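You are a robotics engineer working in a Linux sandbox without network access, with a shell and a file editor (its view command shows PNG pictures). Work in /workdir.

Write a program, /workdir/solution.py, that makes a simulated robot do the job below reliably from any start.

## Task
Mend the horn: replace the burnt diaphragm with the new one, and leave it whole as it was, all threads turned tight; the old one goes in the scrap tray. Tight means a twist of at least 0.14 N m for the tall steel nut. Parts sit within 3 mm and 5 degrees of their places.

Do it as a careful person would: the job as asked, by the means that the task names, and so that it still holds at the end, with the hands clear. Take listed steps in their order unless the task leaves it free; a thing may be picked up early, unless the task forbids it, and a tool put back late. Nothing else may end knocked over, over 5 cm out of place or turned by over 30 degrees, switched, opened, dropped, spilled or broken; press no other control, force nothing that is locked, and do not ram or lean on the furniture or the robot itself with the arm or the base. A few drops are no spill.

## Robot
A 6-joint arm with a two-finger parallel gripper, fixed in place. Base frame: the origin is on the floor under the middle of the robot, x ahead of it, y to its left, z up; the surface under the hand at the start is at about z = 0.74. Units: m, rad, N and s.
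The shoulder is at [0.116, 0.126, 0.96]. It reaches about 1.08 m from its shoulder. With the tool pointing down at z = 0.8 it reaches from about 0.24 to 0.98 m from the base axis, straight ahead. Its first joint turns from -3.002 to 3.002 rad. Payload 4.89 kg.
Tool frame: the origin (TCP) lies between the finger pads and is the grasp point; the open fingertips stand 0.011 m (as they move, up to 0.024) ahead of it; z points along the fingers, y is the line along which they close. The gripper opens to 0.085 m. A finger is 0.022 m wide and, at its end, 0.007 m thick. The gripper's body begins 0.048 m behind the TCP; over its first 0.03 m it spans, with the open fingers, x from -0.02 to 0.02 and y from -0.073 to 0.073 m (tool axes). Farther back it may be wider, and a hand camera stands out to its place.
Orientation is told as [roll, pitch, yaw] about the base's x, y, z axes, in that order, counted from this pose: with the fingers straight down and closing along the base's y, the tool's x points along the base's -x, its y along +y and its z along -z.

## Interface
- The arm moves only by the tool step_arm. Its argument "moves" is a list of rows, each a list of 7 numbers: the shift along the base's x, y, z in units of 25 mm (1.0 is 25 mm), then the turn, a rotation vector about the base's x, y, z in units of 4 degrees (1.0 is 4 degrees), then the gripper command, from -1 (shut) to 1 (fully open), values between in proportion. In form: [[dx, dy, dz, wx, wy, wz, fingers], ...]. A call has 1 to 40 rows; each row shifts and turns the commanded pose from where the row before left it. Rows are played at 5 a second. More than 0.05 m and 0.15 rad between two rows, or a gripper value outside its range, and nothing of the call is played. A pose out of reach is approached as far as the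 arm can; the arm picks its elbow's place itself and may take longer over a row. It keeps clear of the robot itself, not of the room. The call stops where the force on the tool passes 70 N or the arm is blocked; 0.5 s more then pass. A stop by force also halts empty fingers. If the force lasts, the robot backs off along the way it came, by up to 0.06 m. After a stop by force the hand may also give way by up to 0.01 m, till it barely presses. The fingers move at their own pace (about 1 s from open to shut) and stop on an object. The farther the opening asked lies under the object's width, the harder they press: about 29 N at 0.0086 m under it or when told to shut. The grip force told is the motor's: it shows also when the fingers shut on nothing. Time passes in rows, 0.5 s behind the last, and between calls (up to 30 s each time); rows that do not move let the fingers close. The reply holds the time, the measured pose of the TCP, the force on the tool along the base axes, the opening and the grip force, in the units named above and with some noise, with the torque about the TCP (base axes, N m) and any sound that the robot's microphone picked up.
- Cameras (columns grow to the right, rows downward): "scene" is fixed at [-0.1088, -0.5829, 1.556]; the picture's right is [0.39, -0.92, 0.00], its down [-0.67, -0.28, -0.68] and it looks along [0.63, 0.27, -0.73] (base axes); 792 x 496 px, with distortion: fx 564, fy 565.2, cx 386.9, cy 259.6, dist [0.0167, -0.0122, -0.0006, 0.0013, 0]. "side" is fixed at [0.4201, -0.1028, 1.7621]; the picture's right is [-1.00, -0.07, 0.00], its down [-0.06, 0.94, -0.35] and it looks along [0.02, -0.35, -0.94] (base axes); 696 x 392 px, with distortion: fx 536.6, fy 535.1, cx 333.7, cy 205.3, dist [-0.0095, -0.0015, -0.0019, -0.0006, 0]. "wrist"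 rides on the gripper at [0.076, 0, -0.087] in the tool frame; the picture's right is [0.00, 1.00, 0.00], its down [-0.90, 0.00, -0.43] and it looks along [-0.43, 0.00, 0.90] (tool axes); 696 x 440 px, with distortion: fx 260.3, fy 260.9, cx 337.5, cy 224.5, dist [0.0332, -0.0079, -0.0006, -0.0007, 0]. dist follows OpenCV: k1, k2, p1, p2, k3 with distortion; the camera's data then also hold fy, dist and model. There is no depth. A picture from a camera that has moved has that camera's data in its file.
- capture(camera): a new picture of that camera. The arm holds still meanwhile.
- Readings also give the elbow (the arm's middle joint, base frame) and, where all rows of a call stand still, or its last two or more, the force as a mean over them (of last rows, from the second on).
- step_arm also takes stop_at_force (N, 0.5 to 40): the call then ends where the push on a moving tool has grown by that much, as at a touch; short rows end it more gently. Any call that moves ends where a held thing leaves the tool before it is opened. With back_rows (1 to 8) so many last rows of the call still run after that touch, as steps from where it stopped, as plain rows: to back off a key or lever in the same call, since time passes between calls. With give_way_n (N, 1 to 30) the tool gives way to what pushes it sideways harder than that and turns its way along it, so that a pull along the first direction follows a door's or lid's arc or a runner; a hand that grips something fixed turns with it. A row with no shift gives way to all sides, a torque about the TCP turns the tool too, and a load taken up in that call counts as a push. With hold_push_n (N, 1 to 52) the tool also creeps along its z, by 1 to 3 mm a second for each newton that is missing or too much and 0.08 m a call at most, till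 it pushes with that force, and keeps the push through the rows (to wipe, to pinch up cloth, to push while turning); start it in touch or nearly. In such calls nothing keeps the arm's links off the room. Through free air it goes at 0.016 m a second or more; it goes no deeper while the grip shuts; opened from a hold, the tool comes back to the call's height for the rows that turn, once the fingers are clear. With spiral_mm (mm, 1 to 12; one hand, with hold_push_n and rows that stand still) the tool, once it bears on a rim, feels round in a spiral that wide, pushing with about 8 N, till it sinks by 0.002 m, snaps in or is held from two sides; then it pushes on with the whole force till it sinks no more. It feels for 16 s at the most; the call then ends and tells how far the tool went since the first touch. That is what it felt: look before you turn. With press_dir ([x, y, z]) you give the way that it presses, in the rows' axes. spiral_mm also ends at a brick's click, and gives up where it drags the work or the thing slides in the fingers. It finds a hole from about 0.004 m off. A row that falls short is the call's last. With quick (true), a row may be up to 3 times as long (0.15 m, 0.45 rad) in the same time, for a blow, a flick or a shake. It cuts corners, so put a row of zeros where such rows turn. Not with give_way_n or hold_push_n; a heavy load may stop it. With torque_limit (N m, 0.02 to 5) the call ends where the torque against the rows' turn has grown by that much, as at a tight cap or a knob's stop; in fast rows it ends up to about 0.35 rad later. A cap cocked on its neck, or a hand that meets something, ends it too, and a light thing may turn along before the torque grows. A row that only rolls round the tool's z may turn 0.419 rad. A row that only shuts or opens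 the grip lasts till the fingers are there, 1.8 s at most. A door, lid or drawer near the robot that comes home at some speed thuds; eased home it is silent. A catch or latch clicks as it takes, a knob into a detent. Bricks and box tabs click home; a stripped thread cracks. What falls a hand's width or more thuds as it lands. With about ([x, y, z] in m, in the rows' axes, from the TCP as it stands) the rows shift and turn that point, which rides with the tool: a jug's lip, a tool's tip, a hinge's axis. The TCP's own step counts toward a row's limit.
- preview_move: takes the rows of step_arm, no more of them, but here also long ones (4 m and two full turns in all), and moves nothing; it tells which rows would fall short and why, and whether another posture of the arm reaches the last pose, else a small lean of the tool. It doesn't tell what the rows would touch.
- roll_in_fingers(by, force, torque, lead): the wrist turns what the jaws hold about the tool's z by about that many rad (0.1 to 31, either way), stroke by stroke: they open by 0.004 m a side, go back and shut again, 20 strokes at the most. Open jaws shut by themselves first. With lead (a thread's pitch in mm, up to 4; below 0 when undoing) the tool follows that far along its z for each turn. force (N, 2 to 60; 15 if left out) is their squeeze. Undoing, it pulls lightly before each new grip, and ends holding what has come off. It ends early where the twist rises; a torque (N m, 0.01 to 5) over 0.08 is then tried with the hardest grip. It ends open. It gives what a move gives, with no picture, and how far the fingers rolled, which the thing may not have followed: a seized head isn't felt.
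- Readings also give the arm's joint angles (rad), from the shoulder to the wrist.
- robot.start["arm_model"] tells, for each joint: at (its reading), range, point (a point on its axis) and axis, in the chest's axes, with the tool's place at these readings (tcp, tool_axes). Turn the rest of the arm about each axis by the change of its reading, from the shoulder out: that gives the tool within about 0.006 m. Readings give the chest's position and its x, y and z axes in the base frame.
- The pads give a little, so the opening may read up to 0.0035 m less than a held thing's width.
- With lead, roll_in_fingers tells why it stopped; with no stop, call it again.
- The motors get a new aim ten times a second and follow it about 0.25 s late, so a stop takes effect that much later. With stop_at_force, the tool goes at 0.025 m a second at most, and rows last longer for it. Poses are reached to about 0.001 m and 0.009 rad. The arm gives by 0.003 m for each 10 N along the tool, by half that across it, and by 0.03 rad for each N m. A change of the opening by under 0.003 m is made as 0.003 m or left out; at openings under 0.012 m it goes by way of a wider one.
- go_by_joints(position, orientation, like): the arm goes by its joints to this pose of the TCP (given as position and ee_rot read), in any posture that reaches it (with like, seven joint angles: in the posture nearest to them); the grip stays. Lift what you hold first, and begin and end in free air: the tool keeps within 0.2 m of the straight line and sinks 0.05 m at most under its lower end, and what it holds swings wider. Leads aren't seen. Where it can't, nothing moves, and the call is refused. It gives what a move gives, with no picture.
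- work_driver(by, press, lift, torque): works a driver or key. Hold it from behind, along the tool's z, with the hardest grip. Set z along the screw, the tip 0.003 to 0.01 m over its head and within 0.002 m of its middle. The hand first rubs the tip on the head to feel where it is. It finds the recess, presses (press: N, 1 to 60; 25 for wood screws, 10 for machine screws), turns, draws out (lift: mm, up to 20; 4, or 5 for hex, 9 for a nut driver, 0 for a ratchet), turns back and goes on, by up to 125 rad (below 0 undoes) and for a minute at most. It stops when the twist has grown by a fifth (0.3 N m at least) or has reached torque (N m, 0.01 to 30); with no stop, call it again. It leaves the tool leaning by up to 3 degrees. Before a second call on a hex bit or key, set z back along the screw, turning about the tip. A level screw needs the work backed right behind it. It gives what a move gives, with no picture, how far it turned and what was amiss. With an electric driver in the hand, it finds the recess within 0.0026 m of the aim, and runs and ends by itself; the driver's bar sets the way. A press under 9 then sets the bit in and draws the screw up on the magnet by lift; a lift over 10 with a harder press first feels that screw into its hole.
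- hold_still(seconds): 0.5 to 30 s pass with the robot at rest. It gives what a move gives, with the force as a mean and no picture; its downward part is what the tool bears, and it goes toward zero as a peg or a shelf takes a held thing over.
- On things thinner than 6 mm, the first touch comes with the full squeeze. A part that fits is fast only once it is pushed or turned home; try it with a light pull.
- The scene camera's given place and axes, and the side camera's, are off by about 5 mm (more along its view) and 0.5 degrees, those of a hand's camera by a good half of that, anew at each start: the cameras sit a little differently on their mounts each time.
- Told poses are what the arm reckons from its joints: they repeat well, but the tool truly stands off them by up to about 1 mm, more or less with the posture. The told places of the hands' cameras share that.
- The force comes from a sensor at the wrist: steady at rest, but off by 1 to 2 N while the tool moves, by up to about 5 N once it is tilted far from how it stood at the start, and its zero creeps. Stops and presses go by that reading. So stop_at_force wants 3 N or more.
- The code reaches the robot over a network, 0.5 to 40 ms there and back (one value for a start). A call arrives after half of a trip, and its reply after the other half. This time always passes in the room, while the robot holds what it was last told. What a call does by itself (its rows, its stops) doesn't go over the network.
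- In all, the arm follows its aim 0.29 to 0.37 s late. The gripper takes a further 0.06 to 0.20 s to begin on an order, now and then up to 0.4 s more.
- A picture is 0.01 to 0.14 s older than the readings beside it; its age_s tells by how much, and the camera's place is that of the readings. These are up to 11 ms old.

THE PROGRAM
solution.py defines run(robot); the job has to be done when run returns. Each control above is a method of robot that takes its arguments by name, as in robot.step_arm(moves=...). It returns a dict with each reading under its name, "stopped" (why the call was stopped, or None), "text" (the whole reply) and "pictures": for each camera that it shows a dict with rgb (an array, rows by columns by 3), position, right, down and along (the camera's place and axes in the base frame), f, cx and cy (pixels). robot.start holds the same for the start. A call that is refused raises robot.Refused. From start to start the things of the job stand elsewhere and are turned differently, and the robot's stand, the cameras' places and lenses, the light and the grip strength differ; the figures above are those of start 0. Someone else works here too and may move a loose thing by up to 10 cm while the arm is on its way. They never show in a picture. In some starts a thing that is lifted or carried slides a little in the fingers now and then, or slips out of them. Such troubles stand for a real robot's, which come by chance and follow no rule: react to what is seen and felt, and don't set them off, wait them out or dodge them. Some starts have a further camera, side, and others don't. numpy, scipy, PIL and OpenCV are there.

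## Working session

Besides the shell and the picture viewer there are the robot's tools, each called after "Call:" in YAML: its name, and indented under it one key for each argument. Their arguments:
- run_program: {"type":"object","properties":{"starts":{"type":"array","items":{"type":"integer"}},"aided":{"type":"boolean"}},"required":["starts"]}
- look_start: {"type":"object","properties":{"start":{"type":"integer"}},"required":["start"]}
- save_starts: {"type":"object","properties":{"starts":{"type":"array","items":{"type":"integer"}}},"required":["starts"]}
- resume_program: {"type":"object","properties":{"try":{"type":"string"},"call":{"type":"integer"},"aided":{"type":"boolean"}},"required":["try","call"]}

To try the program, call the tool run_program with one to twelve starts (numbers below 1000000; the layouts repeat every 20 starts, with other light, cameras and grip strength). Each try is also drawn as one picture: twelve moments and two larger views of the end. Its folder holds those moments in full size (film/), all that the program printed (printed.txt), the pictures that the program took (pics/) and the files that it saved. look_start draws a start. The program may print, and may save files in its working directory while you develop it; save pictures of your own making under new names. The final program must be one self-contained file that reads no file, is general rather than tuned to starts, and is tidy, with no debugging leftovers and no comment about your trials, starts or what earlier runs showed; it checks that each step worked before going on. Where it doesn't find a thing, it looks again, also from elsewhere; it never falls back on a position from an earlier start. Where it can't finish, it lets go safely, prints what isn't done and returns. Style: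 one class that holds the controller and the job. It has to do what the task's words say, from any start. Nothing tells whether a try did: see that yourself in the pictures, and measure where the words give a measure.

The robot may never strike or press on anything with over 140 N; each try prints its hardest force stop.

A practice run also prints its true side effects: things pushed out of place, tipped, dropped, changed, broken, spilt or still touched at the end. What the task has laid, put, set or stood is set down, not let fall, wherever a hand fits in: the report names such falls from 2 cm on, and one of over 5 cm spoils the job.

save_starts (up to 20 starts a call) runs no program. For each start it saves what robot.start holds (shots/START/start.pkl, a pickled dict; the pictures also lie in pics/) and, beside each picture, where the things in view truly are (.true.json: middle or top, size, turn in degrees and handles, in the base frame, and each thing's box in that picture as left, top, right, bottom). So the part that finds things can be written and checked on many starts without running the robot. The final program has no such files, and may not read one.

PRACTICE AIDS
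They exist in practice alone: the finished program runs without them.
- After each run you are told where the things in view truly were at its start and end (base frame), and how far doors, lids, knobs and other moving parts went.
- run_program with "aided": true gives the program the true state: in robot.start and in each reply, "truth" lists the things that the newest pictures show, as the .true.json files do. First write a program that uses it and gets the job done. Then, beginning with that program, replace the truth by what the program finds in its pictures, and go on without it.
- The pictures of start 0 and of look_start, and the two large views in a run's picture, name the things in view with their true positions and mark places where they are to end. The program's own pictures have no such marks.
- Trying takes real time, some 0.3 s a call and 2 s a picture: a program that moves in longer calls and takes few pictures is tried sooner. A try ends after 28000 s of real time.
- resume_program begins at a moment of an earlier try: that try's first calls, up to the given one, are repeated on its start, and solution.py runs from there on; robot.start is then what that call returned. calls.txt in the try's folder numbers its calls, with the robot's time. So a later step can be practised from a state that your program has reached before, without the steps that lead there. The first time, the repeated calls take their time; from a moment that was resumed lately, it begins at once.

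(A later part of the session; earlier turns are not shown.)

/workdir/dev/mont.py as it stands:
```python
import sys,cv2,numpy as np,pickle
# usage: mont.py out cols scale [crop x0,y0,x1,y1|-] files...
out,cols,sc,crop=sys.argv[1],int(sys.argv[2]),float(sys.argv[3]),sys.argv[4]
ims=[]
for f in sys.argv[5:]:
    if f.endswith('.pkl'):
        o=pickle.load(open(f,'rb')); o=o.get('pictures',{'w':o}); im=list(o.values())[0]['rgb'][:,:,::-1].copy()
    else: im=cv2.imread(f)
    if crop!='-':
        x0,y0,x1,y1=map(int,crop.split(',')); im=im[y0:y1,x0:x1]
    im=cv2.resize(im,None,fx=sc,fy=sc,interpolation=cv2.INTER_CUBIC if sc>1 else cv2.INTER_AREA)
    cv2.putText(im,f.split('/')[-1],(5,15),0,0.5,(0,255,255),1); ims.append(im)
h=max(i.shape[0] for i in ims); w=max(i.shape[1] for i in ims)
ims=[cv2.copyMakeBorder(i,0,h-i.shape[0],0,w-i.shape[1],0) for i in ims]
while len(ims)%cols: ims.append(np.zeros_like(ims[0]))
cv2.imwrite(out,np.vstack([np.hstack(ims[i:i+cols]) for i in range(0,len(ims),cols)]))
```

Call:
run_program:
  starts: [0,1,2,9,10,12,15,19]
  aided: true

```text
start 0: the program ran to its end; ended at 26 s after 25 calls; force stops 0; side effects: none; picture: runs/010_start0/film.png
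truly, at the start (base frame, m): new diaphragm middle [0.412, -0.386, 0.773], turned -135.0 degrees; blue rear cover middle [0.597, -0.3, 0.864], turned -135.0 degrees; tall steel nut middle [0.626, -0.33, 0.866], turned -135.0 degrees; tall steel nut middle [0.608, -0.259, 0.866], turned -135.0 degrees; tall steel nut middle [0.556, -0.311, 0.866], turned -135.0 degrees; scrap tray top [0.273, -0.462, 0.744], turned -116.0 degrees; horn body middle [0.597, -0.3, 0.799], turned -135.0 degrees
truly, at the end (base frame, m): new diaphragm middle [0.412, -0.386, 0.773], turned -135.0 degrees; blue rear cover middle [0.597, -0.3, 0.864], turned -135.0 degrees; tall steel nut middle [0.626, -0.33, 0.866], turned -135.0 degrees; tall steel nut middle [0.608, -0.259, 0.866], turned -135.0 degrees; tall steel nut middle [0.556, -0.311, 0.866], turned -135.0 degrees; scrap tray top [0.273, -0.462, 0.744], turned -116.0 degrees; green spares carton middle [0.412, -0.386, 0.752], turned -160.0 degrees; scrap tray middle [0.273, -0.462, 0.751], turned -116.0 degrees; horn body middle [0.597, -0.3, 0.799], turned -135.0 degrees; black thumb nut middle [0.22, -0.585, 0.75], turned -135.0 degrees; black thumb nut middle [0.253, -0.618, 0.75], turned -135.0 degrees; blue relay middle [0.293, -0.649, 0.753], turned -143.0 degrees; rubber pad middle [0.181, -0.648, 0.762], turned -135.0 degrees; disc rest middle [0.211, -0.678, 0.75], turned -135.0 degrees; horn tweeter leaflet middle [0.765, -0.567, 0.873], turned -138.0 degrees; clamp disc middle [0.242, -0.709, 0.762], turned -135.0 degrees
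[0.5969, -0.2996, 0.9069] 0.0123 [-0.1, 0.0, 0.7]

start 1: the program ran to its end; ended at 27 s after 25 calls; force stops 0; side effects: none; picture: runs/010_start1/film.png
truly, at the start (base frame, m): new diaphragm middle [0.499, 0.159, 0.773], turned -89.0 degrees; blue rear cover middle [0.584, 0.31, 0.864], turned -90.0 degrees; tall steel nut middle [0.626, 0.31, 0.866], turned -90.0 degrees; tall steel nut middle [0.563, 0.347, 0.866], turned -90.0 degrees; tall steel nut middle [0.563, 0.274, 0.866], turned -90.0 degrees; scrap tray top [0.562, -0.011, 0.744], turned -81.0 degrees; rubber pad middle [0.536, -0.23, 0.762], turned -90.0 degrees; black thumb nut middle [0.519, -0.158, 0.75], turned -90.0 degrees; black thumb nut middle [0.566, -0.158, 0.75], turned -90.0 degrees; clamp disc middle [0.622, -0.23, 0.762], turned -90.0 degrees; disc rest middle [0.579, -0.23, 0.75], turned -90.0 degrees; blue relay middle [0.616, -0.152, 0.753], turned -98.0 degrees; ring transformer middle [0.539, -0.325, 0.755], turned -90.0 degrees; wing nut middle [0.619, -0.325, 0.748], turned -60.0 degrees; scrap tray middle [0.562, -0.011, 0.751], turned -81.0 degrees
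truly, at the end (base frame, m): new diaphragm middle [0.499, 0.159, 0.773], turned -89.0 degrees; blue rear cover middle [0.584, 0.31, 0.864], turned -90.0 degrees; tall steel nut middle [0.626, 0.31, 0.866], turned -90.0 degrees; tall steel nut middle [0.563, 0.347, 0.866], turned -90.0 degrees; tall steel nut middle [0.563, 0.274, 0.866], turned -90.0 degrees; scrap tray top [0.562, -0.011, 0.744], turned -81.0 degrees; green spares carton middle [0.499, 0.159, 0.752], turned -114.0 degrees; horn body middle [0.584, 0.31, 0.799], turned -90.0 degrees; scrap tray middle [0.562, -0.011, 0.751], turned -81.0 degrees; black thumb nut middle [0.519, -0.158, 0.75], turned -90.0 degrees; black thumb nut middle [0.566, -0.158, 0.75], turned -90.0 degrees; blue relay middle [0.616, -0.152, 0.753], turned -98.0 degrees; horn tweeter leaflet middle [0.909, 0.066, 0.873], turned -93.0 degrees; rubber pad middle [0.536, -0.23, 0.762], turned -90.0 degrees; disc rest middle [0.579, -0.23, 0.75], turned -90.0 degrees; clamp disc middle [0.622, -0.23, 0.762], turned -90.0 degrees
[0.5837, 0.3107, 0.9069] 0.0121 [0.3, 0.2, 0.6]

start 2: the program ran to its end; ended at 28 s after 25 calls; force stops 0; side effects: none; picture: runs/010_start2/film.png
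truly, at the start (base frame, m): new diaphragm middle [0.604, -0.392, 0.773], turned -86.0 degrees; blue rear cover middle [0.738, -0.229, 0.864], turned -135.0 degrees; tall steel nut middle [0.768, -0.259, 0.866], turned -135.0 degrees; tall steel nut middle [0.749, -0.189, 0.866], turned -135.0 degrees; tall steel nut middle [0.698, -0.24, 0.866], turned -135.0 degrees; scrap tray top [0.411, -0.389, 0.744], turned -141.0 degrees; rubber pad middle [0.322, -0.577, 0.762], turned -135.0 degrees; black thumb nut middle [0.361, -0.514, 0.75], turned -135.0 degrees; black thumb nut middle [0.395, -0.547, 0.75], turned -135.0 degrees; scrap tray middle [0.411, -0.389, 0.751], turned -141.0 degrees; ring transformer middle [0.257, -0.646, 0.755], turned -135.0 degrees; disc rest middle [0.353, -0.607, 0.75], turned -135.0 degrees; clamp disc middle [0.383, -0.638, 0.762], turned -135.0 degrees; blue relay middle [0.434, -0.578, 0.753], turned -143.0 degrees; wing nut middle [0.314, -0.703, 0.748], turned -105.0 degrees
truly, at the end (base frame, m): new diaphragm middle [0.604, -0.392, 0.773], turned -86.0 degrees; blue rear cover middle [0.738, -0.229, 0.864], turned -135.0 degrees; tall steel nut middle [0.768, -0.259, 0.866], turned -135.0 degrees; tall steel nut middle [0.749, -0.189, 0.866], turned -135.0 degrees; tall steel nut middle [0.698, -0.24, 0.866], turned -135.0 degrees; scrap tray top [0.411, -0.389, 0.744], turned -141.0 degrees; green spares carton middle [0.604, -0.392, 0.752], turned -111.0 degrees; horn body middle [0.738, -0.229, 0.799], turned -135.0 degrees; scrap tray middle [0.411, -0.389, 0.751], turned -141.0 degrees; horn tweeter leaflet middle [0.884, -0.494, 0.873], turned -137.0 degrees; blue relay middle [0.434, -0.578, 0.753], turned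 -143.0 degrees; black thumb nut middle [0.395, -0.547, 0.75], turned -135.0 degrees; black thumb nut middle [0.361, -0.514, 0.75], turned -135.0 degrees; clamp disc middle [0.383, -0.638, 0.762], turned -135.0 degrees; rubber pad middle [0.322, -0.577, 0.762], turned -135.0 degrees; disc rest middle [0.353, -0.607, 0.75], turned -135.0 degrees
[0.7371, -0.2295, 0.9069] 0.012 [-0.1, 0.0, 1.1]

start 9: the program ran to its end; ended at 24 s after 25 calls; force stops 0; side effects: none; picture: runs/010_start9/film.png
truly, at the start (base frame, m): new diaphragm middle [0.589, 0.083, 0.773], turned -49.0 degrees; blue rear cover middle [0.584, 0.26, 0.864], turned -90.0 degrees; tall steel nut middle [0.626, 0.26, 0.866], turned -90.0 degrees; tall steel nut middle [0.563, 0.296, 0.866], turned -90.0 degrees; tall steel nut middle [0.563, 0.224, 0.866], turned -90.0 degrees; scrap tray top [0.469, -0.066, 0.744], turned -107.0 degrees; horn body middle [0.584, 0.26, 0.799], turned -90.0 degrees; green spares carton middle [0.589, 0.083, 0.752], turned -74.0 degrees; scrap tray middle [0.469, -0.066, 0.751], turned -107.0 degrees; horn tweeter leaflet middle [0.879, 0.176, 0.873], turned -76.0 degrees
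truly, at the end (base frame, m): new diaphragm middle [0.589, 0.083, 0.773], turned -49.0 degrees; blue rear cover middle [0.584, 0.26, 0.864], turned -90.0 degrees; tall steel nut middle [0.626, 0.26, 0.866], turned -90.0 degrees; tall steel nut middle [0.563, 0.296, 0.866], turned -90.0 degrees; tall steel nut middle [0.563, 0.224, 0.866], turned -90.0 degrees; scrap tray top [0.469, -0.066, 0.744], turned -107.0 degrees; green spares carton middle [0.589, 0.083, 0.752], turned -74.0 degrees; horn body middle [0.584, 0.26, 0.799], turned -90.0 degrees; scrap tray middle [0.469, -0.066, 0.751], turned -107.0 degrees; horn tweeter leaflet middle [0.879, 0.176, 0.873], turned -76.0 degrees; blue relay middle [0.616, -0.202, 0.753], turned -98.0 degrees; black thumb nut middle [0.566, -0.208, 0.75], turned -90.0 degrees; black thumb nut middle [0.519, -0.208, 0.75], turned -90.0 degrees; clamp disc middle [0.622, -0.28, 0.762], turned -90.0 degrees; rubber pad middle [0.536, -0.28, 0.762], turned -90.0 degrees; disc rest middle [0.579, -0.28, 0.75], turned -90.0 degrees
[0.5834, 0.2601, 0.9071] 0.0124 [0.6, -0.5, 0.0]

start 10: the program ran to its end; ended at 27 s after 25 calls; force stops 0; side effects: none; picture: runs/010_start10/film.png
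truly, at the start (base frame, m): new diaphragm middle [0.526, -0.443, 0.773], turned -99.0 degrees; blue rear cover middle [0.667, -0.3, 0.864], turned -135.0 degrees; tall steel nut middle [0.697, -0.33, 0.866], turned -135.0 degrees; tall steel nut middle [0.678, -0.259, 0.866], turned -135.0 degrees; tall steel nut middle [0.627, -0.311, 0.866], turned -135.0 degrees; scrap tray top [0.402, -0.513, 0.744], turned -135.0 degrees; scrap tray middle [0.402, -0.513, 0.751], turned -135.0 degrees; black thumb nut middle [0.291, -0.585, 0.75], turned -135.0 degrees; black thumb nut middle [0.324, -0.618, 0.75], turned -135.0 degrees; green spares carton middle [0.526, -0.443, 0.752], turned -124.0 degrees; rubber pad middle [0.252, -0.648, 0.762], turned -135.0 degrees; blue relay middle [0.363, -0.649, 0.753], turned -143.0 degrees; disc rest middle [0.282, -0.678, 0.75], turned -135.0 degrees; clamp disc middle [0.313, -0.709, 0.762], turned -135.0 degrees; ring transformer middle [0.187, -0.717, 0.755], turned -135.0 degrees
truly, at the end (base frame, m): new diaphragm middle [0.526, -0.443, 0.773], turned -99.0 degrees; blue rear cover middle [0.667, -0.3, 0.864], turned -135.0 degrees; tall steel nut middle [0.697, -0.33, 0.866], turned -135.0 degrees; tall steel nut middle [0.678, -0.259, 0.866], turned -135.0 degrees; tall steel nut middle [0.627, -0.311, 0.866], turned -135.0 degrees; scrap tray top [0.402, -0.513, 0.744], turned -135.0 degrees; green spares carton middle [0.526, -0.443, 0.752], turned -124.0 degrees; scrap tray middle [0.402, -0.513, 0.751], turned -135.0 degrees; horn body middle [0.668, -0.3, 0.799], turned -135.0 degrees; blue relay middle [0.363, -0.649, 0.753], turned -143.0 degrees; black thumb nut middle [0.324, -0.618, 0.75], turned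 -135.0 degrees; black thumb nut middle [0.291, -0.585, 0.75], turned -135.0 degrees; horn tweeter leaflet middle [0.851, -0.563, 0.873], turned -142.0 degrees; clamp disc middle [0.313, -0.709, 0.762], turned -135.0 degrees; rubber pad middle [0.252, -0.648, 0.762], turned -135.0 degrees; disc rest middle [0.282, -0.678, 0.75], turned -135.0 degrees
[0.6669, -0.2997, 0.9078] 0.0115 [0.1, -0.2, 0.3]

start 12: the program ran to its end; ended at 25 s after 25 calls; force stops 0; side effects: none; picture: runs/010_start12/film.png
truly, at the start (base frame, m): new diaphragm middle [0.549, -0.384, 0.773], turned -108.0 degrees; blue rear cover middle [0.667, -0.3, 0.864], turned -135.0 degrees; tall steel nut middle [0.697, -0.33, 0.866], turned -135.0 degrees; tall steel nut middle [0.678, -0.259, 0.866], turned -135.0 degrees; tall steel nut middle [0.627, -0.311, 0.866], turned -135.0 degrees; scrap tray top [0.508, -0.563, 0.744], turned -134.0 degrees
truly, at the end (base frame, m): new diaphragm middle [0.549, -0.384, 0.773], turned -108.0 degrees; blue rear cover middle [0.667, -0.3, 0.864], turned -135.0 degrees; tall steel nut middle [0.697, -0.33, 0.866], turned -135.0 degrees; tall steel nut middle [0.678, -0.259, 0.866], turned -135.0 degrees; tall steel nut middle [0.627, -0.311, 0.866], turned -135.0 degrees; scrap tray top [0.508, -0.563, 0.744], turned -134.0 degrees; green spares carton middle [0.549, -0.384, 0.752], turned -133.0 degrees; horn body middle [0.668, -0.3, 0.799], turned -135.0 degrees; scrap tray middle [0.508, -0.563, 0.751], turned -134.0 degrees; horn tweeter leaflet middle [0.708, -0.647, 0.873], turned -145.0 degrees; blue relay middle [0.363, -0.649, 0.753], turned -143.0 degrees; black thumb nut middle [0.324, -0.618,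 0.75], turned -135.0 degrees; black thumb nut middle [0.291, -0.585, 0.75], turned -135.0 degrees; rubber pad middle [0.252, -0.648, 0.762], turned -135.0 degrees; clamp disc middle [0.313, -0.709, 0.762], turned -135.0 degrees; disc rest middle [0.282, -0.678, 0.75], turned -135.0 degrees
[0.6674, -0.2999, 0.9078] 0.0123 [0.3, 0.0, 1.1]

start 15: the program ran to its end; ended at 26 s after 25 calls; force stops 0; side effects: none; picture: runs/010_start15/film.png
truly, at the start (base frame, m): new diaphragm middle [0.497, 0.1, 0.773], turned -68.0 degrees; blue rear cover middle [0.534, 0.26, 0.864], turned -90.0 degrees; tall steel nut middle [0.576, 0.26, 0.866], turned -90.0 degrees; tall steel nut middle [0.513, 0.297, 0.866], turned -90.0 degrees; tall steel nut middle [0.513, 0.224, 0.866], turned -90.0 degrees; scrap tray top [0.631, 0.039, 0.744], turned -81.0 degrees; scrap tray middle [0.631, 0.039, 0.751], turned -81.0 degrees; green spares carton middle [0.497, 0.1, 0.752], turned -93.0 degrees; horn tweeter leaflet middle [0.849, 0.131, 0.873], turned -93.0 degrees; blue relay middle [0.566, -0.202, 0.753], turned -98.0 degrees; horn body middle [0.534, 0.26, 0.799], turned -90.0 degrees; black thumb nut middle [0.516, -0.208, 0.75], turned -90.0 degrees; black thumb nut middle [0.469, -0.208, 0.75], turned -90.0 degrees; clamp disc middle [0.572, -0.28, 0.762], turned -90.0 degrees; rubber pad middle [0.486, -0.28, 0.762], turned -90.0 degrees; disc rest middle [0.529, -0.28, 0.75], turned -90.0 degrees
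truly, at the end (base frame, m): new diaphragm middle [0.497, 0.1, 0.773], turned -68.0 degrees; blue rear cover middle [0.534, 0.26, 0.864], turned -90.0 degrees; tall steel nut middle [0.576, 0.26, 0.866], turned -90.0 degrees; tall steel nut middle [0.513, 0.297, 0.866], turned -90.0 degrees; tall steel nut middle [0.513, 0.224, 0.866], turned -90.0 degrees; scrap tray top [0.631, 0.039, 0.744], turned -81.0 degrees; green spares carton middle [0.497, 0.1, 0.752], turned -93.0 degrees; horn body middle [0.534, 0.26, 0.799], turned -90.0 degrees; scrap tray middle [0.631, 0.039, 0.751], turned -81.0 degrees; black thumb nut middle [0.516, -0.208, 0.75], turned -90.0 degrees; blue relay middle [0.566, -0.202, 0.753], turned -98.0 degrees; black thumb nut middle [0.469, -0.208, 0.75], turned -90.0 degrees; horn tweeter leaflet middle [0.849, 0.131, 0.873], turned -93.0 degrees; rubber pad middle [0.486, -0.28, 0.762], turned -90.0 degrees; clamp disc middle [0.572, -0.28, 0.762], turned -90.0 degrees; disc rest middle [0.529, -0.28, 0.75], turned -90.0 degrees
[0.5342, 0.26, 0.9075] 0.0124 [0.0, -0.2, 0.8]

start 19: the program ran to its end; ended at 29 s after 25 calls; force stops 0; side effects: none; picture: runs/010_start19/film.png
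truly, at the start (base frame, m): new diaphragm middle [0.655, -0.336, 0.773], turned -87.0 degrees; blue rear cover middle [0.809, -0.229, 0.864], turned -135.0 degrees; tall steel nut middle [0.839, -0.259, 0.866], turned -135.0 degrees; tall steel nut middle [0.82, -0.189, 0.866], turned -135.0 degrees; tall steel nut middle [0.768, -0.24, 0.866], turned -135.0 degrees; scrap tray top [0.601, -0.537, 0.744], turned -135.0 degrees; rubber pad middle [0.393, -0.577, 0.762], turned -135.0 degrees; ring transformer middle [0.328, -0.646, 0.755], turned -135.0 degrees; black thumb nut middle [0.432, -0.514, 0.75], turned -135.0 degrees; disc rest middle [0.424, -0.607, 0.75], turned -135.0 degrees; black thumb nut middle [0.465, -0.547, 0.75], turned -135.0 degrees; clamp disc middle [0.454, -0.638, 0.762], turned -135.0 degrees; wing nut middle [0.385, -0.703, 0.748], turned -105.0 degrees; blue relay middle [0.505, -0.578, 0.753], turned -143.0 degrees
truly, at the end (base frame, m): new diaphragm middle [0.655, -0.336, 0.773], turned -87.0 degrees; blue rear cover middle [0.809, -0.229, 0.864], turned -135.0 degrees; tall steel nut middle [0.839, -0.259, 0.866], turned -135.0 degrees; tall steel nut middle [0.82, -0.189, 0.866], turned -135.0 degrees; tall steel nut middle [0.768, -0.24, 0.866], turned -135.0 degrees; scrap tray top [0.601, -0.537, 0.744], turned -135.0 degrees; green spares carton middle [0.655, -0.336, 0.752], turned -112.0 degrees; horn body middle [0.809, -0.229, 0.799], turned -135.0 degrees; scrap tray middle [0.601, -0.537, 0.751], turned -135.0 degrees; horn tweeter leaflet middle [0.888, -0.553, 0.873], turned -127.0 degrees; black thumb nut middle [0.465, -0.547, 0.75], turned -135.0 degrees; blue relay middle [0.505, -0.578, 0.753], turned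 -143.0 degrees; black thumb nut middle [0.432, -0.514, 0.75], turned -135.0 degrees; rubber pad middle [0.393, -0.577, 0.762], turned -135.0 degrees; clamp disc middle [0.454, -0.638, 0.762], turned -135.0 degrees; disc rest middle [0.424, -0.607, 0.75], turned -135.0 degrees
[0.8091, -0.23, 0.9075] 0.0122 [0.1, 0.2, 0.8]
```

```bash
cd /workdir; ls runs; cat runs/01[0-7]*/printed.txt; python3 dev/mont.py dev/b.png 4 0.7 - $(for r in runs/01[0-7]*; do echo $r/v0.pkl $r/v4.pkl; done)
```

```text
002_start9
003_start9
004_start9
005_start9
006_start9
007_start9
008_start9
009_start9
010_start0
010_start1
010_start10
010_start12
010_start15
010_start19
010_start2
010_start9
[0.5969, -0.2996, 0.9069] 0.0123 [-0.1, 0.0, 0.7]
[0.5837, 0.3107, 0.9069] 0.0121 [0.3, 0.2, 0.6]
[0.6669, -0.2997, 0.9078] 0.0115 [0.1, -0.2, 0.3]
[0.6674, -0.2999, 0.9078] 0.0123 [0.3, 0.0, 1.1]
[0.5342, 0.26, 0.9075] 0.0124 [0.0, -0.2, 0.8]
[0.8091, -0.23, 0.9075] 0.0122 [0.1, 0.2, 0.8]
[0.7371, -0.2295, 0.9069] 0.012 [-0.1, 0.0, 1.1]
[0.5834, 0.2601, 0.9071] 0.0124 [0.6, -0.5, 0.0]
```

View /workdir/dev/b.png

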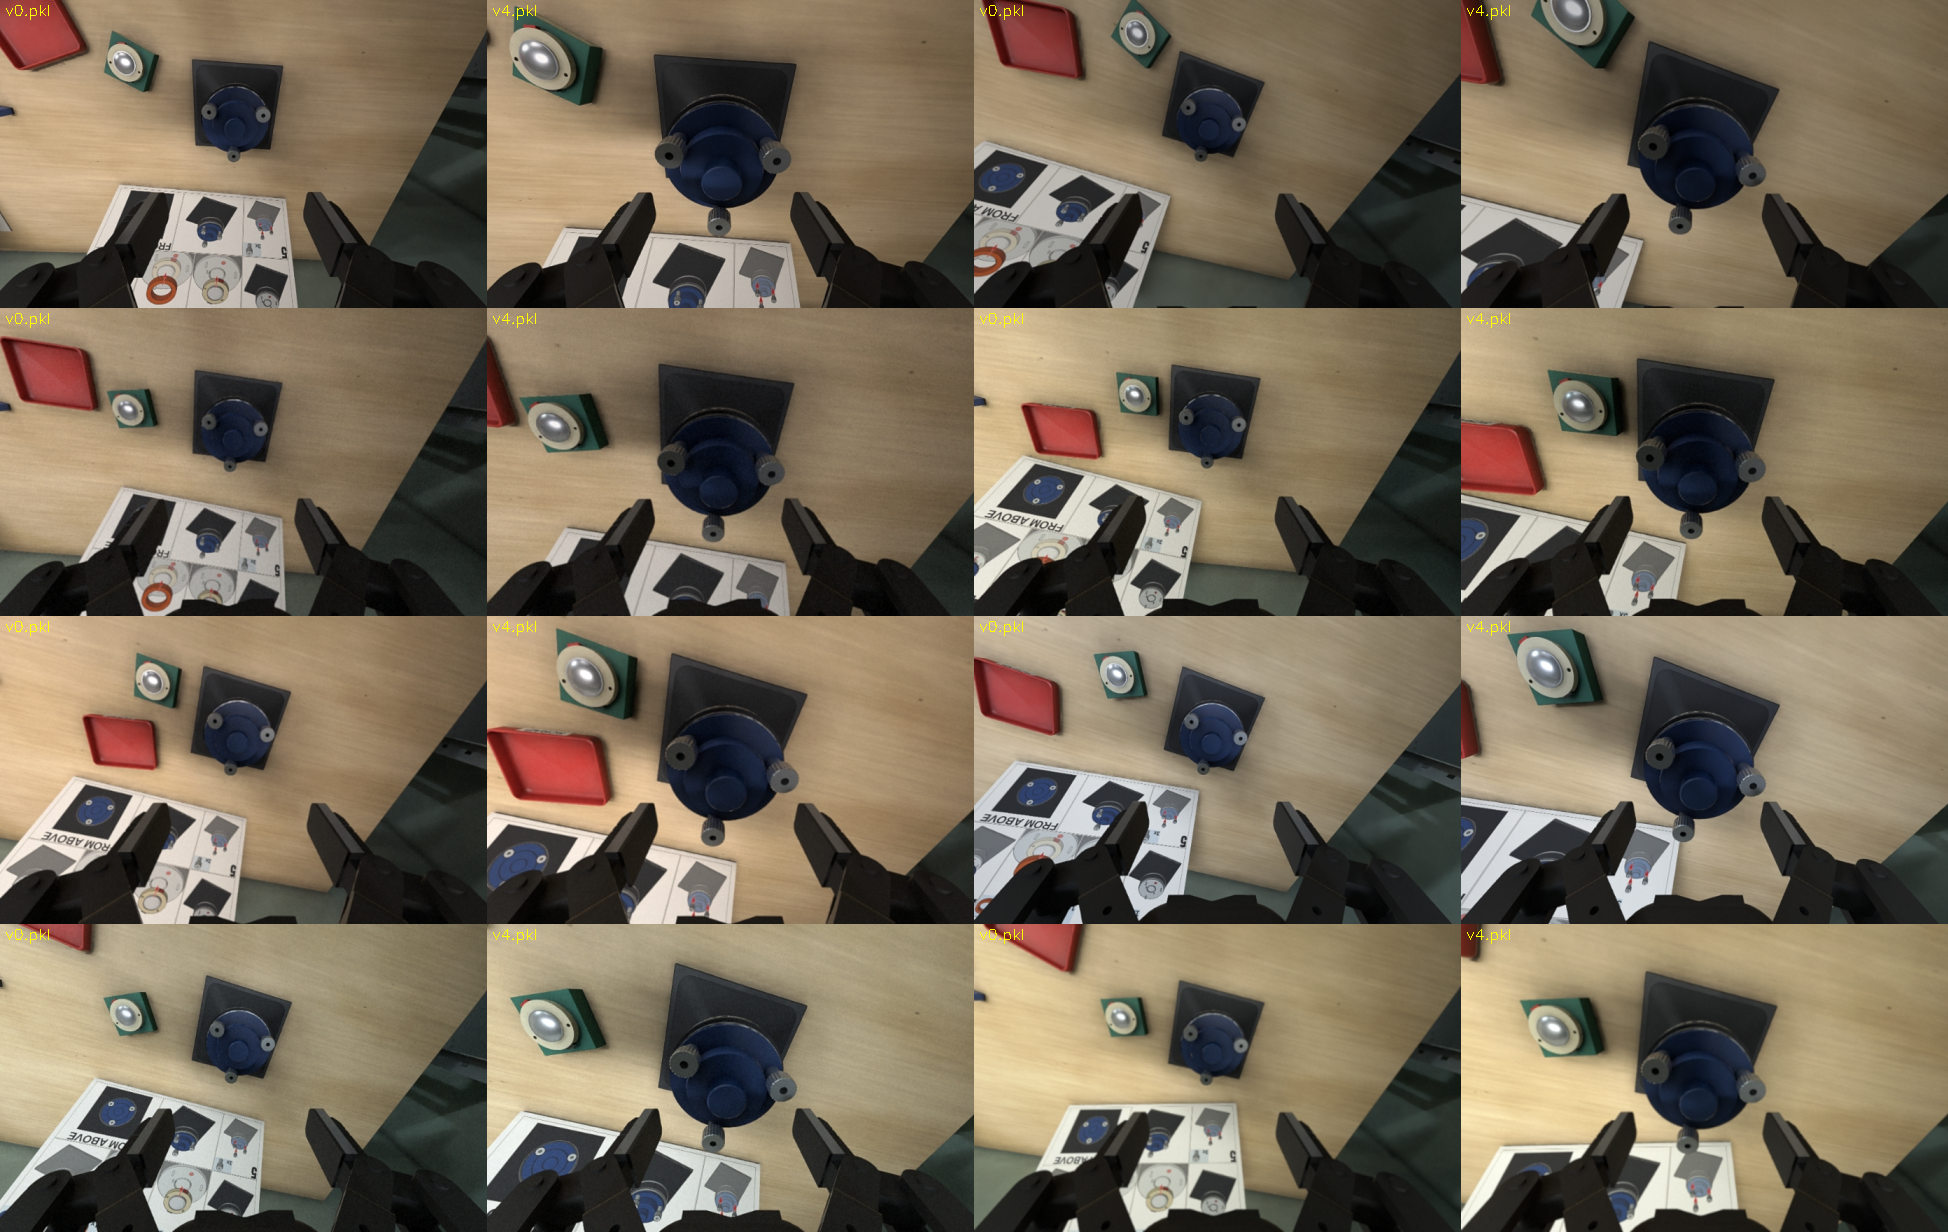

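```bash
cd /workdir; cat > dev/vis.py <<'E'
import numpy as np, cv2, pickle
from scipy.spatial.transform import Rotation as Rot
from scipy.ndimage import gaussian_filter1d
R0=np.diag([-1.,1.,-1.])
def rv(w): return cv2.Rodrigues(np.asarray(w,float))[0]
class View:
    def __init__(s,o,cam='wrist',mount=None):
        d=o['pictures'][cam]; s.rgb=d['rgb'].astype(np.float32); s.d=d
        s.C0=np.array(d['position'],float)
        A=np.array([d['right'],d['down'],d['along']],float).T; u,_,v=np.linalg.svd(A); s.A0=u@v
        s.p=np.array(o['position']); s.R=Rot.from_euler('xyz',o['ee_rot']).as_matrix()@R0; s.w=o['grip_width']
        s.set(np.zeros(6) if mount is None else mount)
    def set(s,m): s.C=s.C0+s.A0@m[:3]; s.A=s.A0@rv(m[3:])
    def project(s,P):
        q=(P-s.C)@s.A; z=np.maximum(q[...,2],1e-3); x=q[...,0]/z; y=q[...,1]/z
        k1,k2,p1,p2,k3=s.d['dist']; r=np.minimum(x*x+y*y,3.); g=1+r*(k1+r*(k2+r*k3))
        return np.stack([s.d['f']*(x*g+2*p1*x*y+p2*(r+2*x*x))+s.d['cx'], s.d['fy']*(y*g+p1*(r+2*y*y)+2*p2*x*y)+s.d['cy']],-1)
    def plan(s,c,z,half,res,yaw=0):
        g=np.arange(-half,half+res/2,res); X,Y=np.meshgrid(g,-g)
        P=np.stack([c[0]+X*np.cos(yaw)-Y*np.sin(yaw),c[1]+X*np.sin(yaw)+Y*np.cos(yaw),np.full_like(X,z)],-1); uv=s.project(P).astype(np.float32)
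        return cv2.remap(s.rgb,uv[...,0],uv[...,1],cv2.INTER_CUBIC)
def load(f,cam='wrist',mount=None): return View(pickle.load(open(f,'rb')),cam,mount)
def circle(r,z,x=0,y=0,n=None):
    n=n or int(np.clip(r*2400,12,96)); a=np.arange(n)*2*np.pi/n
    return np.c_[x+r*np.cos(a),y+r*np.sin(a),np.full(n,z)], np.c_[-np.sin(a),np.cos(a),np.zeros(n)]
def hidden(P,C,cyls):
    h=np.zeros(len(P),bool); D=C-P
    for x,y,r,z0,z1 in cyls:
        e=P[:,:2]-[x,y]; dz=np.where(np.abs(D[:,2])<1e-9,1e-9,D[:,2])
        ta=(z0+2e-4-P[:,2])/dz; tb=(z1-2e-4-P[:,2])/dz
        lo=np.maximum(np.minimum(ta,tb),0); hi=np.minimum(np.maximum(ta,tb),1)
        t=np.clip(-(e*D[:,:2]).sum(1)/((D[:,:2]**2).sum(1)+1e-12),lo,hi)
        h|=(hi>lo)&(np.linalg.norm(e+t[:,None]*D[:,:2],axis=1)<r-1e-4)
    return h
def hand(v,P,m=0.002):
    # fingers as boxes in the tool frame
    C=(v.C-v.p)@v.R; Q=(P-v.p)@v.R; D=C-Q; D[np.abs(D)<1e-9]=1e-9
    tip=np.interp(v.w,[0,.02,.03,.056,.085],[.024,.024,.0234,.0196,.011]); h=np.zeros(len(P),bool); w=v.w/2
    boxes=[((-.02,-.075,-.1),(.02,.075,-.04))]
    for sg in (1,-1):
        for y0,y1,z0,z1,x in ((w,w+.007,tip-.04,tip,.011),(w+.004,w+.02,-.05,tip-.017,.014),(w,.075,-.06,tip-.036,.02)):
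            ys=sorted((sg*y0,sg*y1)); boxes.append(((-x,ys[0],z0),(x,ys[1],z1)))
    for lo,hi in boxes:
        a=(np.array(lo)-m-Q)/D; b=(np.array(hi)+m-Q)/D
        h|=np.maximum(np.minimum(a,b).max(1),0)<np.minimum(np.maximum(a,b).min(1),1)
    return h
def search(v,uv,n,reach,pol=None):
    s=np.arange(-reach-2,reach+2.01,0.5); t=np.c_[-n[:,1],n[:,0]]
    prof=0
    for k in (-.8,0,.8):
        g=(uv[:,None]+s[None,:,None]*n[:,None]+k*t[:,None]).astype(np.float32)
        prof=prof+cv2.remap(v.rgb,g[...,0],g[...,1],cv2.INTER_LINEAR)/3
    d=gaussian_filter1d(prof,1.3,axis=1,order=1)*2
    mag=np.linalg.norm(d,axis=2)
    if pol is not None: mag=np.where(pol[:,None]*d.sum(2)<0,0,mag)
    c=mag[:,1:-1]; peak=(c>=mag[:,:-2])&(c>mag[:,2:])&(np.abs(s[1:-1])<=reach)
    sc=peak*c*np.exp(-.5*(s[1:-1]/reach)**2)
    i=sc.argmax(1)+1; r=np.arange(len(uv)); a,b,c=mag[r,i-1],mag[r,i],mag[r,i+1]
    off=s[i]+0.25*(a-c)/np.minimum(a-2*b+c,-1e-6)
    st=np.where(sc.max(1)>0,b,0)
    return np.where(st>0,off,0),st
def fit(views,model,x0,sig,reaches=(5,3,2,1.5,1.5),draw=None):
    # model(x)->(list of (P,T,pol,name), cyls, R, t, mount)
    x=np.array(x0,float); sig=np.array(sig,float); free=np.flatnonzero(sig>0)
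    def world(x):
        E,cy,R,t,m=model(x); P=np.vstack([e[0] for e in E]); T=np.vstack([e[1] for e in E])
        for v in views: v.set(m)
        return P@R.T+t,T@R.T,P,cy,R,t,np.concatenate([np.full(len(e[0]),e[2]) for e in E]),np.concatenate([[e[3]]*len(e[0]) for e in E])
    for reach in reaches:
        W,T,P,cy,R,t,pol,names=world(x); obs=[]
        for v in views:
            uv=v.project(W); tt=v.project(W+T*1e-4)-uv; tt/=np.linalg.norm(tt,axis=1)[:,None]; n=np.c_[-tt[:,1],tt[:,0]]
            H,Wd=v.rgb.shape[:2]
            ok=~hidden(P,(v.C-t)@R,cy)&~hand(v,W)&(uv>4).all(1)&(uv<[Wd-5,H-5]).all(1)
            i=np.flatnonzero(ok); off,st=search(v,uv[i],n[i],reach,pol[i]); obs.append((i,uv[i]+off[:,None]*n[i],n[i],st))
        def res(x):
            W=world(x)[0]; return np.concatenate([((v.project(W[i])-q)*n).sum(1) for v,(i,q,n,st) in zip(views,obs)])
        st=np.concatenate([o[3] for o in obs]); w0=st**2/(st**2+25)
        r=res(x); J=np.array([(res(x+np.eye(len(x))[k]*1e-5)-r)/1e-5 for k in free]).T; dx=np.zeros(len(free))
        for it in range(5):
            rr=r+J@dx; w=w0/(1+(rr/(reach/4))**2)/0.25
            Hh=J.T@(J*w[:,None])+np.diag(1/sig[free]**2)
            dx=np.linalg.solve(Hh,-J.T@(w*r)-(x-x0)[free]/sig[free]**2)
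        x[free]+=dx
    r=res(x); nm=np.concatenate([names[o[0]] for o in obs])
    info={k:(int((nm==k).sum()),round(float(np.mean((st[nm==k]>3)&(abs(r[nm==k])<.7))),2),round(float(np.median(r[nm==k])),2),round(float(np.median(st[nm==k])))) for k in dict.fromkeys(nm)}
    if draw:
        W=world(x)[0]; ims=[]
        for v,(i,q,n,s_) in zip(views,obs):
            uv=v.project(W[i]); c=(uv.min(0)+uv.max(0))/2; h=(uv.max(0)-uv.min(0)).max()/2+10; k=320/h
            M=np.array([[k,0,320-k*c[0]],[0,k,320-k*c[1]]]); im=cv2.warpAffine((v.rgb[...,::-1]/255)**.7*255,M,(640,640),flags=cv2.INTER_CUBIC).clip(0,255).astype(np.uint8)
            for a in uv: cv2.circle(im,tuple(int(z*16) for z in M@np.r_[a,1]),16,(0,255,0),-1,16,4)
            ims.append(im)
        while len(ims)%3: ims.append(ims[0]*0)
        cv2.imwrite(draw,np.vstack([np.hstack(ims[i:i+3]) for i in range(0,len(ims),3)]))
    return x,info
E
cat > dev/g1.py <<'E'
import sys; sys.path.insert(0,'dev')
from vis import *
np.set_printoptions(linewidth=200,suppress=True,precision=2)
def square(h,z,n=24):
    P=[];T=[]
    for k in range(4):
        a=k*np.pi/2; o=np.array([np.cos(a),np.sin(a),0]); t=np.array([-np.sin(a),np.cos(a),0])
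        P.append(o*h+np.linspace(-.93,.93,n)[:,None]*h*t+[0,0,z]); T.append(np.tile(t,(n,1)))
    return np.vstack(P),np.vstack(T)
names='x y z yaw  mx my mz ma mb mc R rn rh half zb rf zf rk rs zs'.split()
def model(x):
    p=dict(zip(names,x)); E=[]; cy=[(0,0,.052,.07,.105),(0,0,p['rf'],.105,p['zf']),(0,0,p['rs'],.11,p['zs']),(0,0,p['rk'],.12,.143)]
    for k in range(3):
        a=k*2*np.pi/3; X,Y=p['R']*np.cos(a),p['R']*np.sin(a)
        E+=[(*circle(p['rn'],.143,X,Y,24),0,'nut'),(*circle(p['rh'],.143,X,Y,12),1,'hole')]; cy+=[(X,Y,.0105,.125,.143),(X,Y,.007,.11,.127)]
    E+=[(*square(p['half'],p['zb']),1,'base'),(*circle(p['rf'],p['zf'],n=90),0,'flange'),(*circle(p['rk'],.143,n=36),0,'knob'),(*circle(p['rs'],p['zs'],n=60),0,'step')]
    return E,cy,rv([0,0,p['yaw']]),x[:3],x[4:10]
if __name__=='__main__':
  out={}
  for s in (9,0,1,2,10,12,15,19):
    V=[load(f'runs/010_start{s}/v{k}.pkl') for k in range(6)]
    o=pickle.load(open(f'runs/010_start{s}/v0.pkl','rb')); t=[t for t in o['truth'] if 'cover' in t['name']][0]
    zt=pickle.load(open(f'runs/010_start{s}/touch.pkl','rb'))['position'][2]-.024-.143
    x0=np.r_[t['centre'][:2],zt,np.radians(t['yaw']+90),np.zeros(6),.042,.01,.0027,.085,.004,.051,.11,.015,.033,.127]
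    sig=np.r_[.003,.003,0,.03,[.003]*3,[.006]*3,np.zeros(10)]
    x,info=fit(V,model,x0,sig,(8,6,4,3,2))
    sig[10:]=.002; sig[10]=0
    x,info=fit(V,model,x,sig,(3,2,1.5,1.5),draw='dev/a.png' if s==9 else None)
    print(s,(x[:4]-x0[:4])*1000,x[4:10]*1000,x[10:]*1000); print('    ',info); out[s]=x
  pickle.dump(out,open('dev/cal.pkl','wb'))
E
python3 dev/g1.py
```

```text
Traceback (most recent call last):
  File "/workdir/dev/g1.py", line 21, in <module>
    V=[load(f'runs/010_start{s}/v{k}.pkl') for k in range(6)]
       ~~~~^^^^^^^^^^^^^^^^^^^^^^^^^^^^^^^
  File "/workdir/dev/vis.py", line 22, in load
    def load(f,cam='wrist',mount=None): return View(pickle.load(open(f,'rb')),cam,mount)
                                               ~~~~^^^^^^^^^^^^^^^^^^^^^^^^^^^^^^^^^^^^^
  File "/workdir/dev/vis.py", line 11, in __init__
    s.p=np.array(o['position']); s.R=Rot.from_euler('xyz',o['ee_rot']).as_matrix()@R0; s.w=o['grip_width']
                 ~^^^^^^^^^^^^
KeyError: 'position'
```

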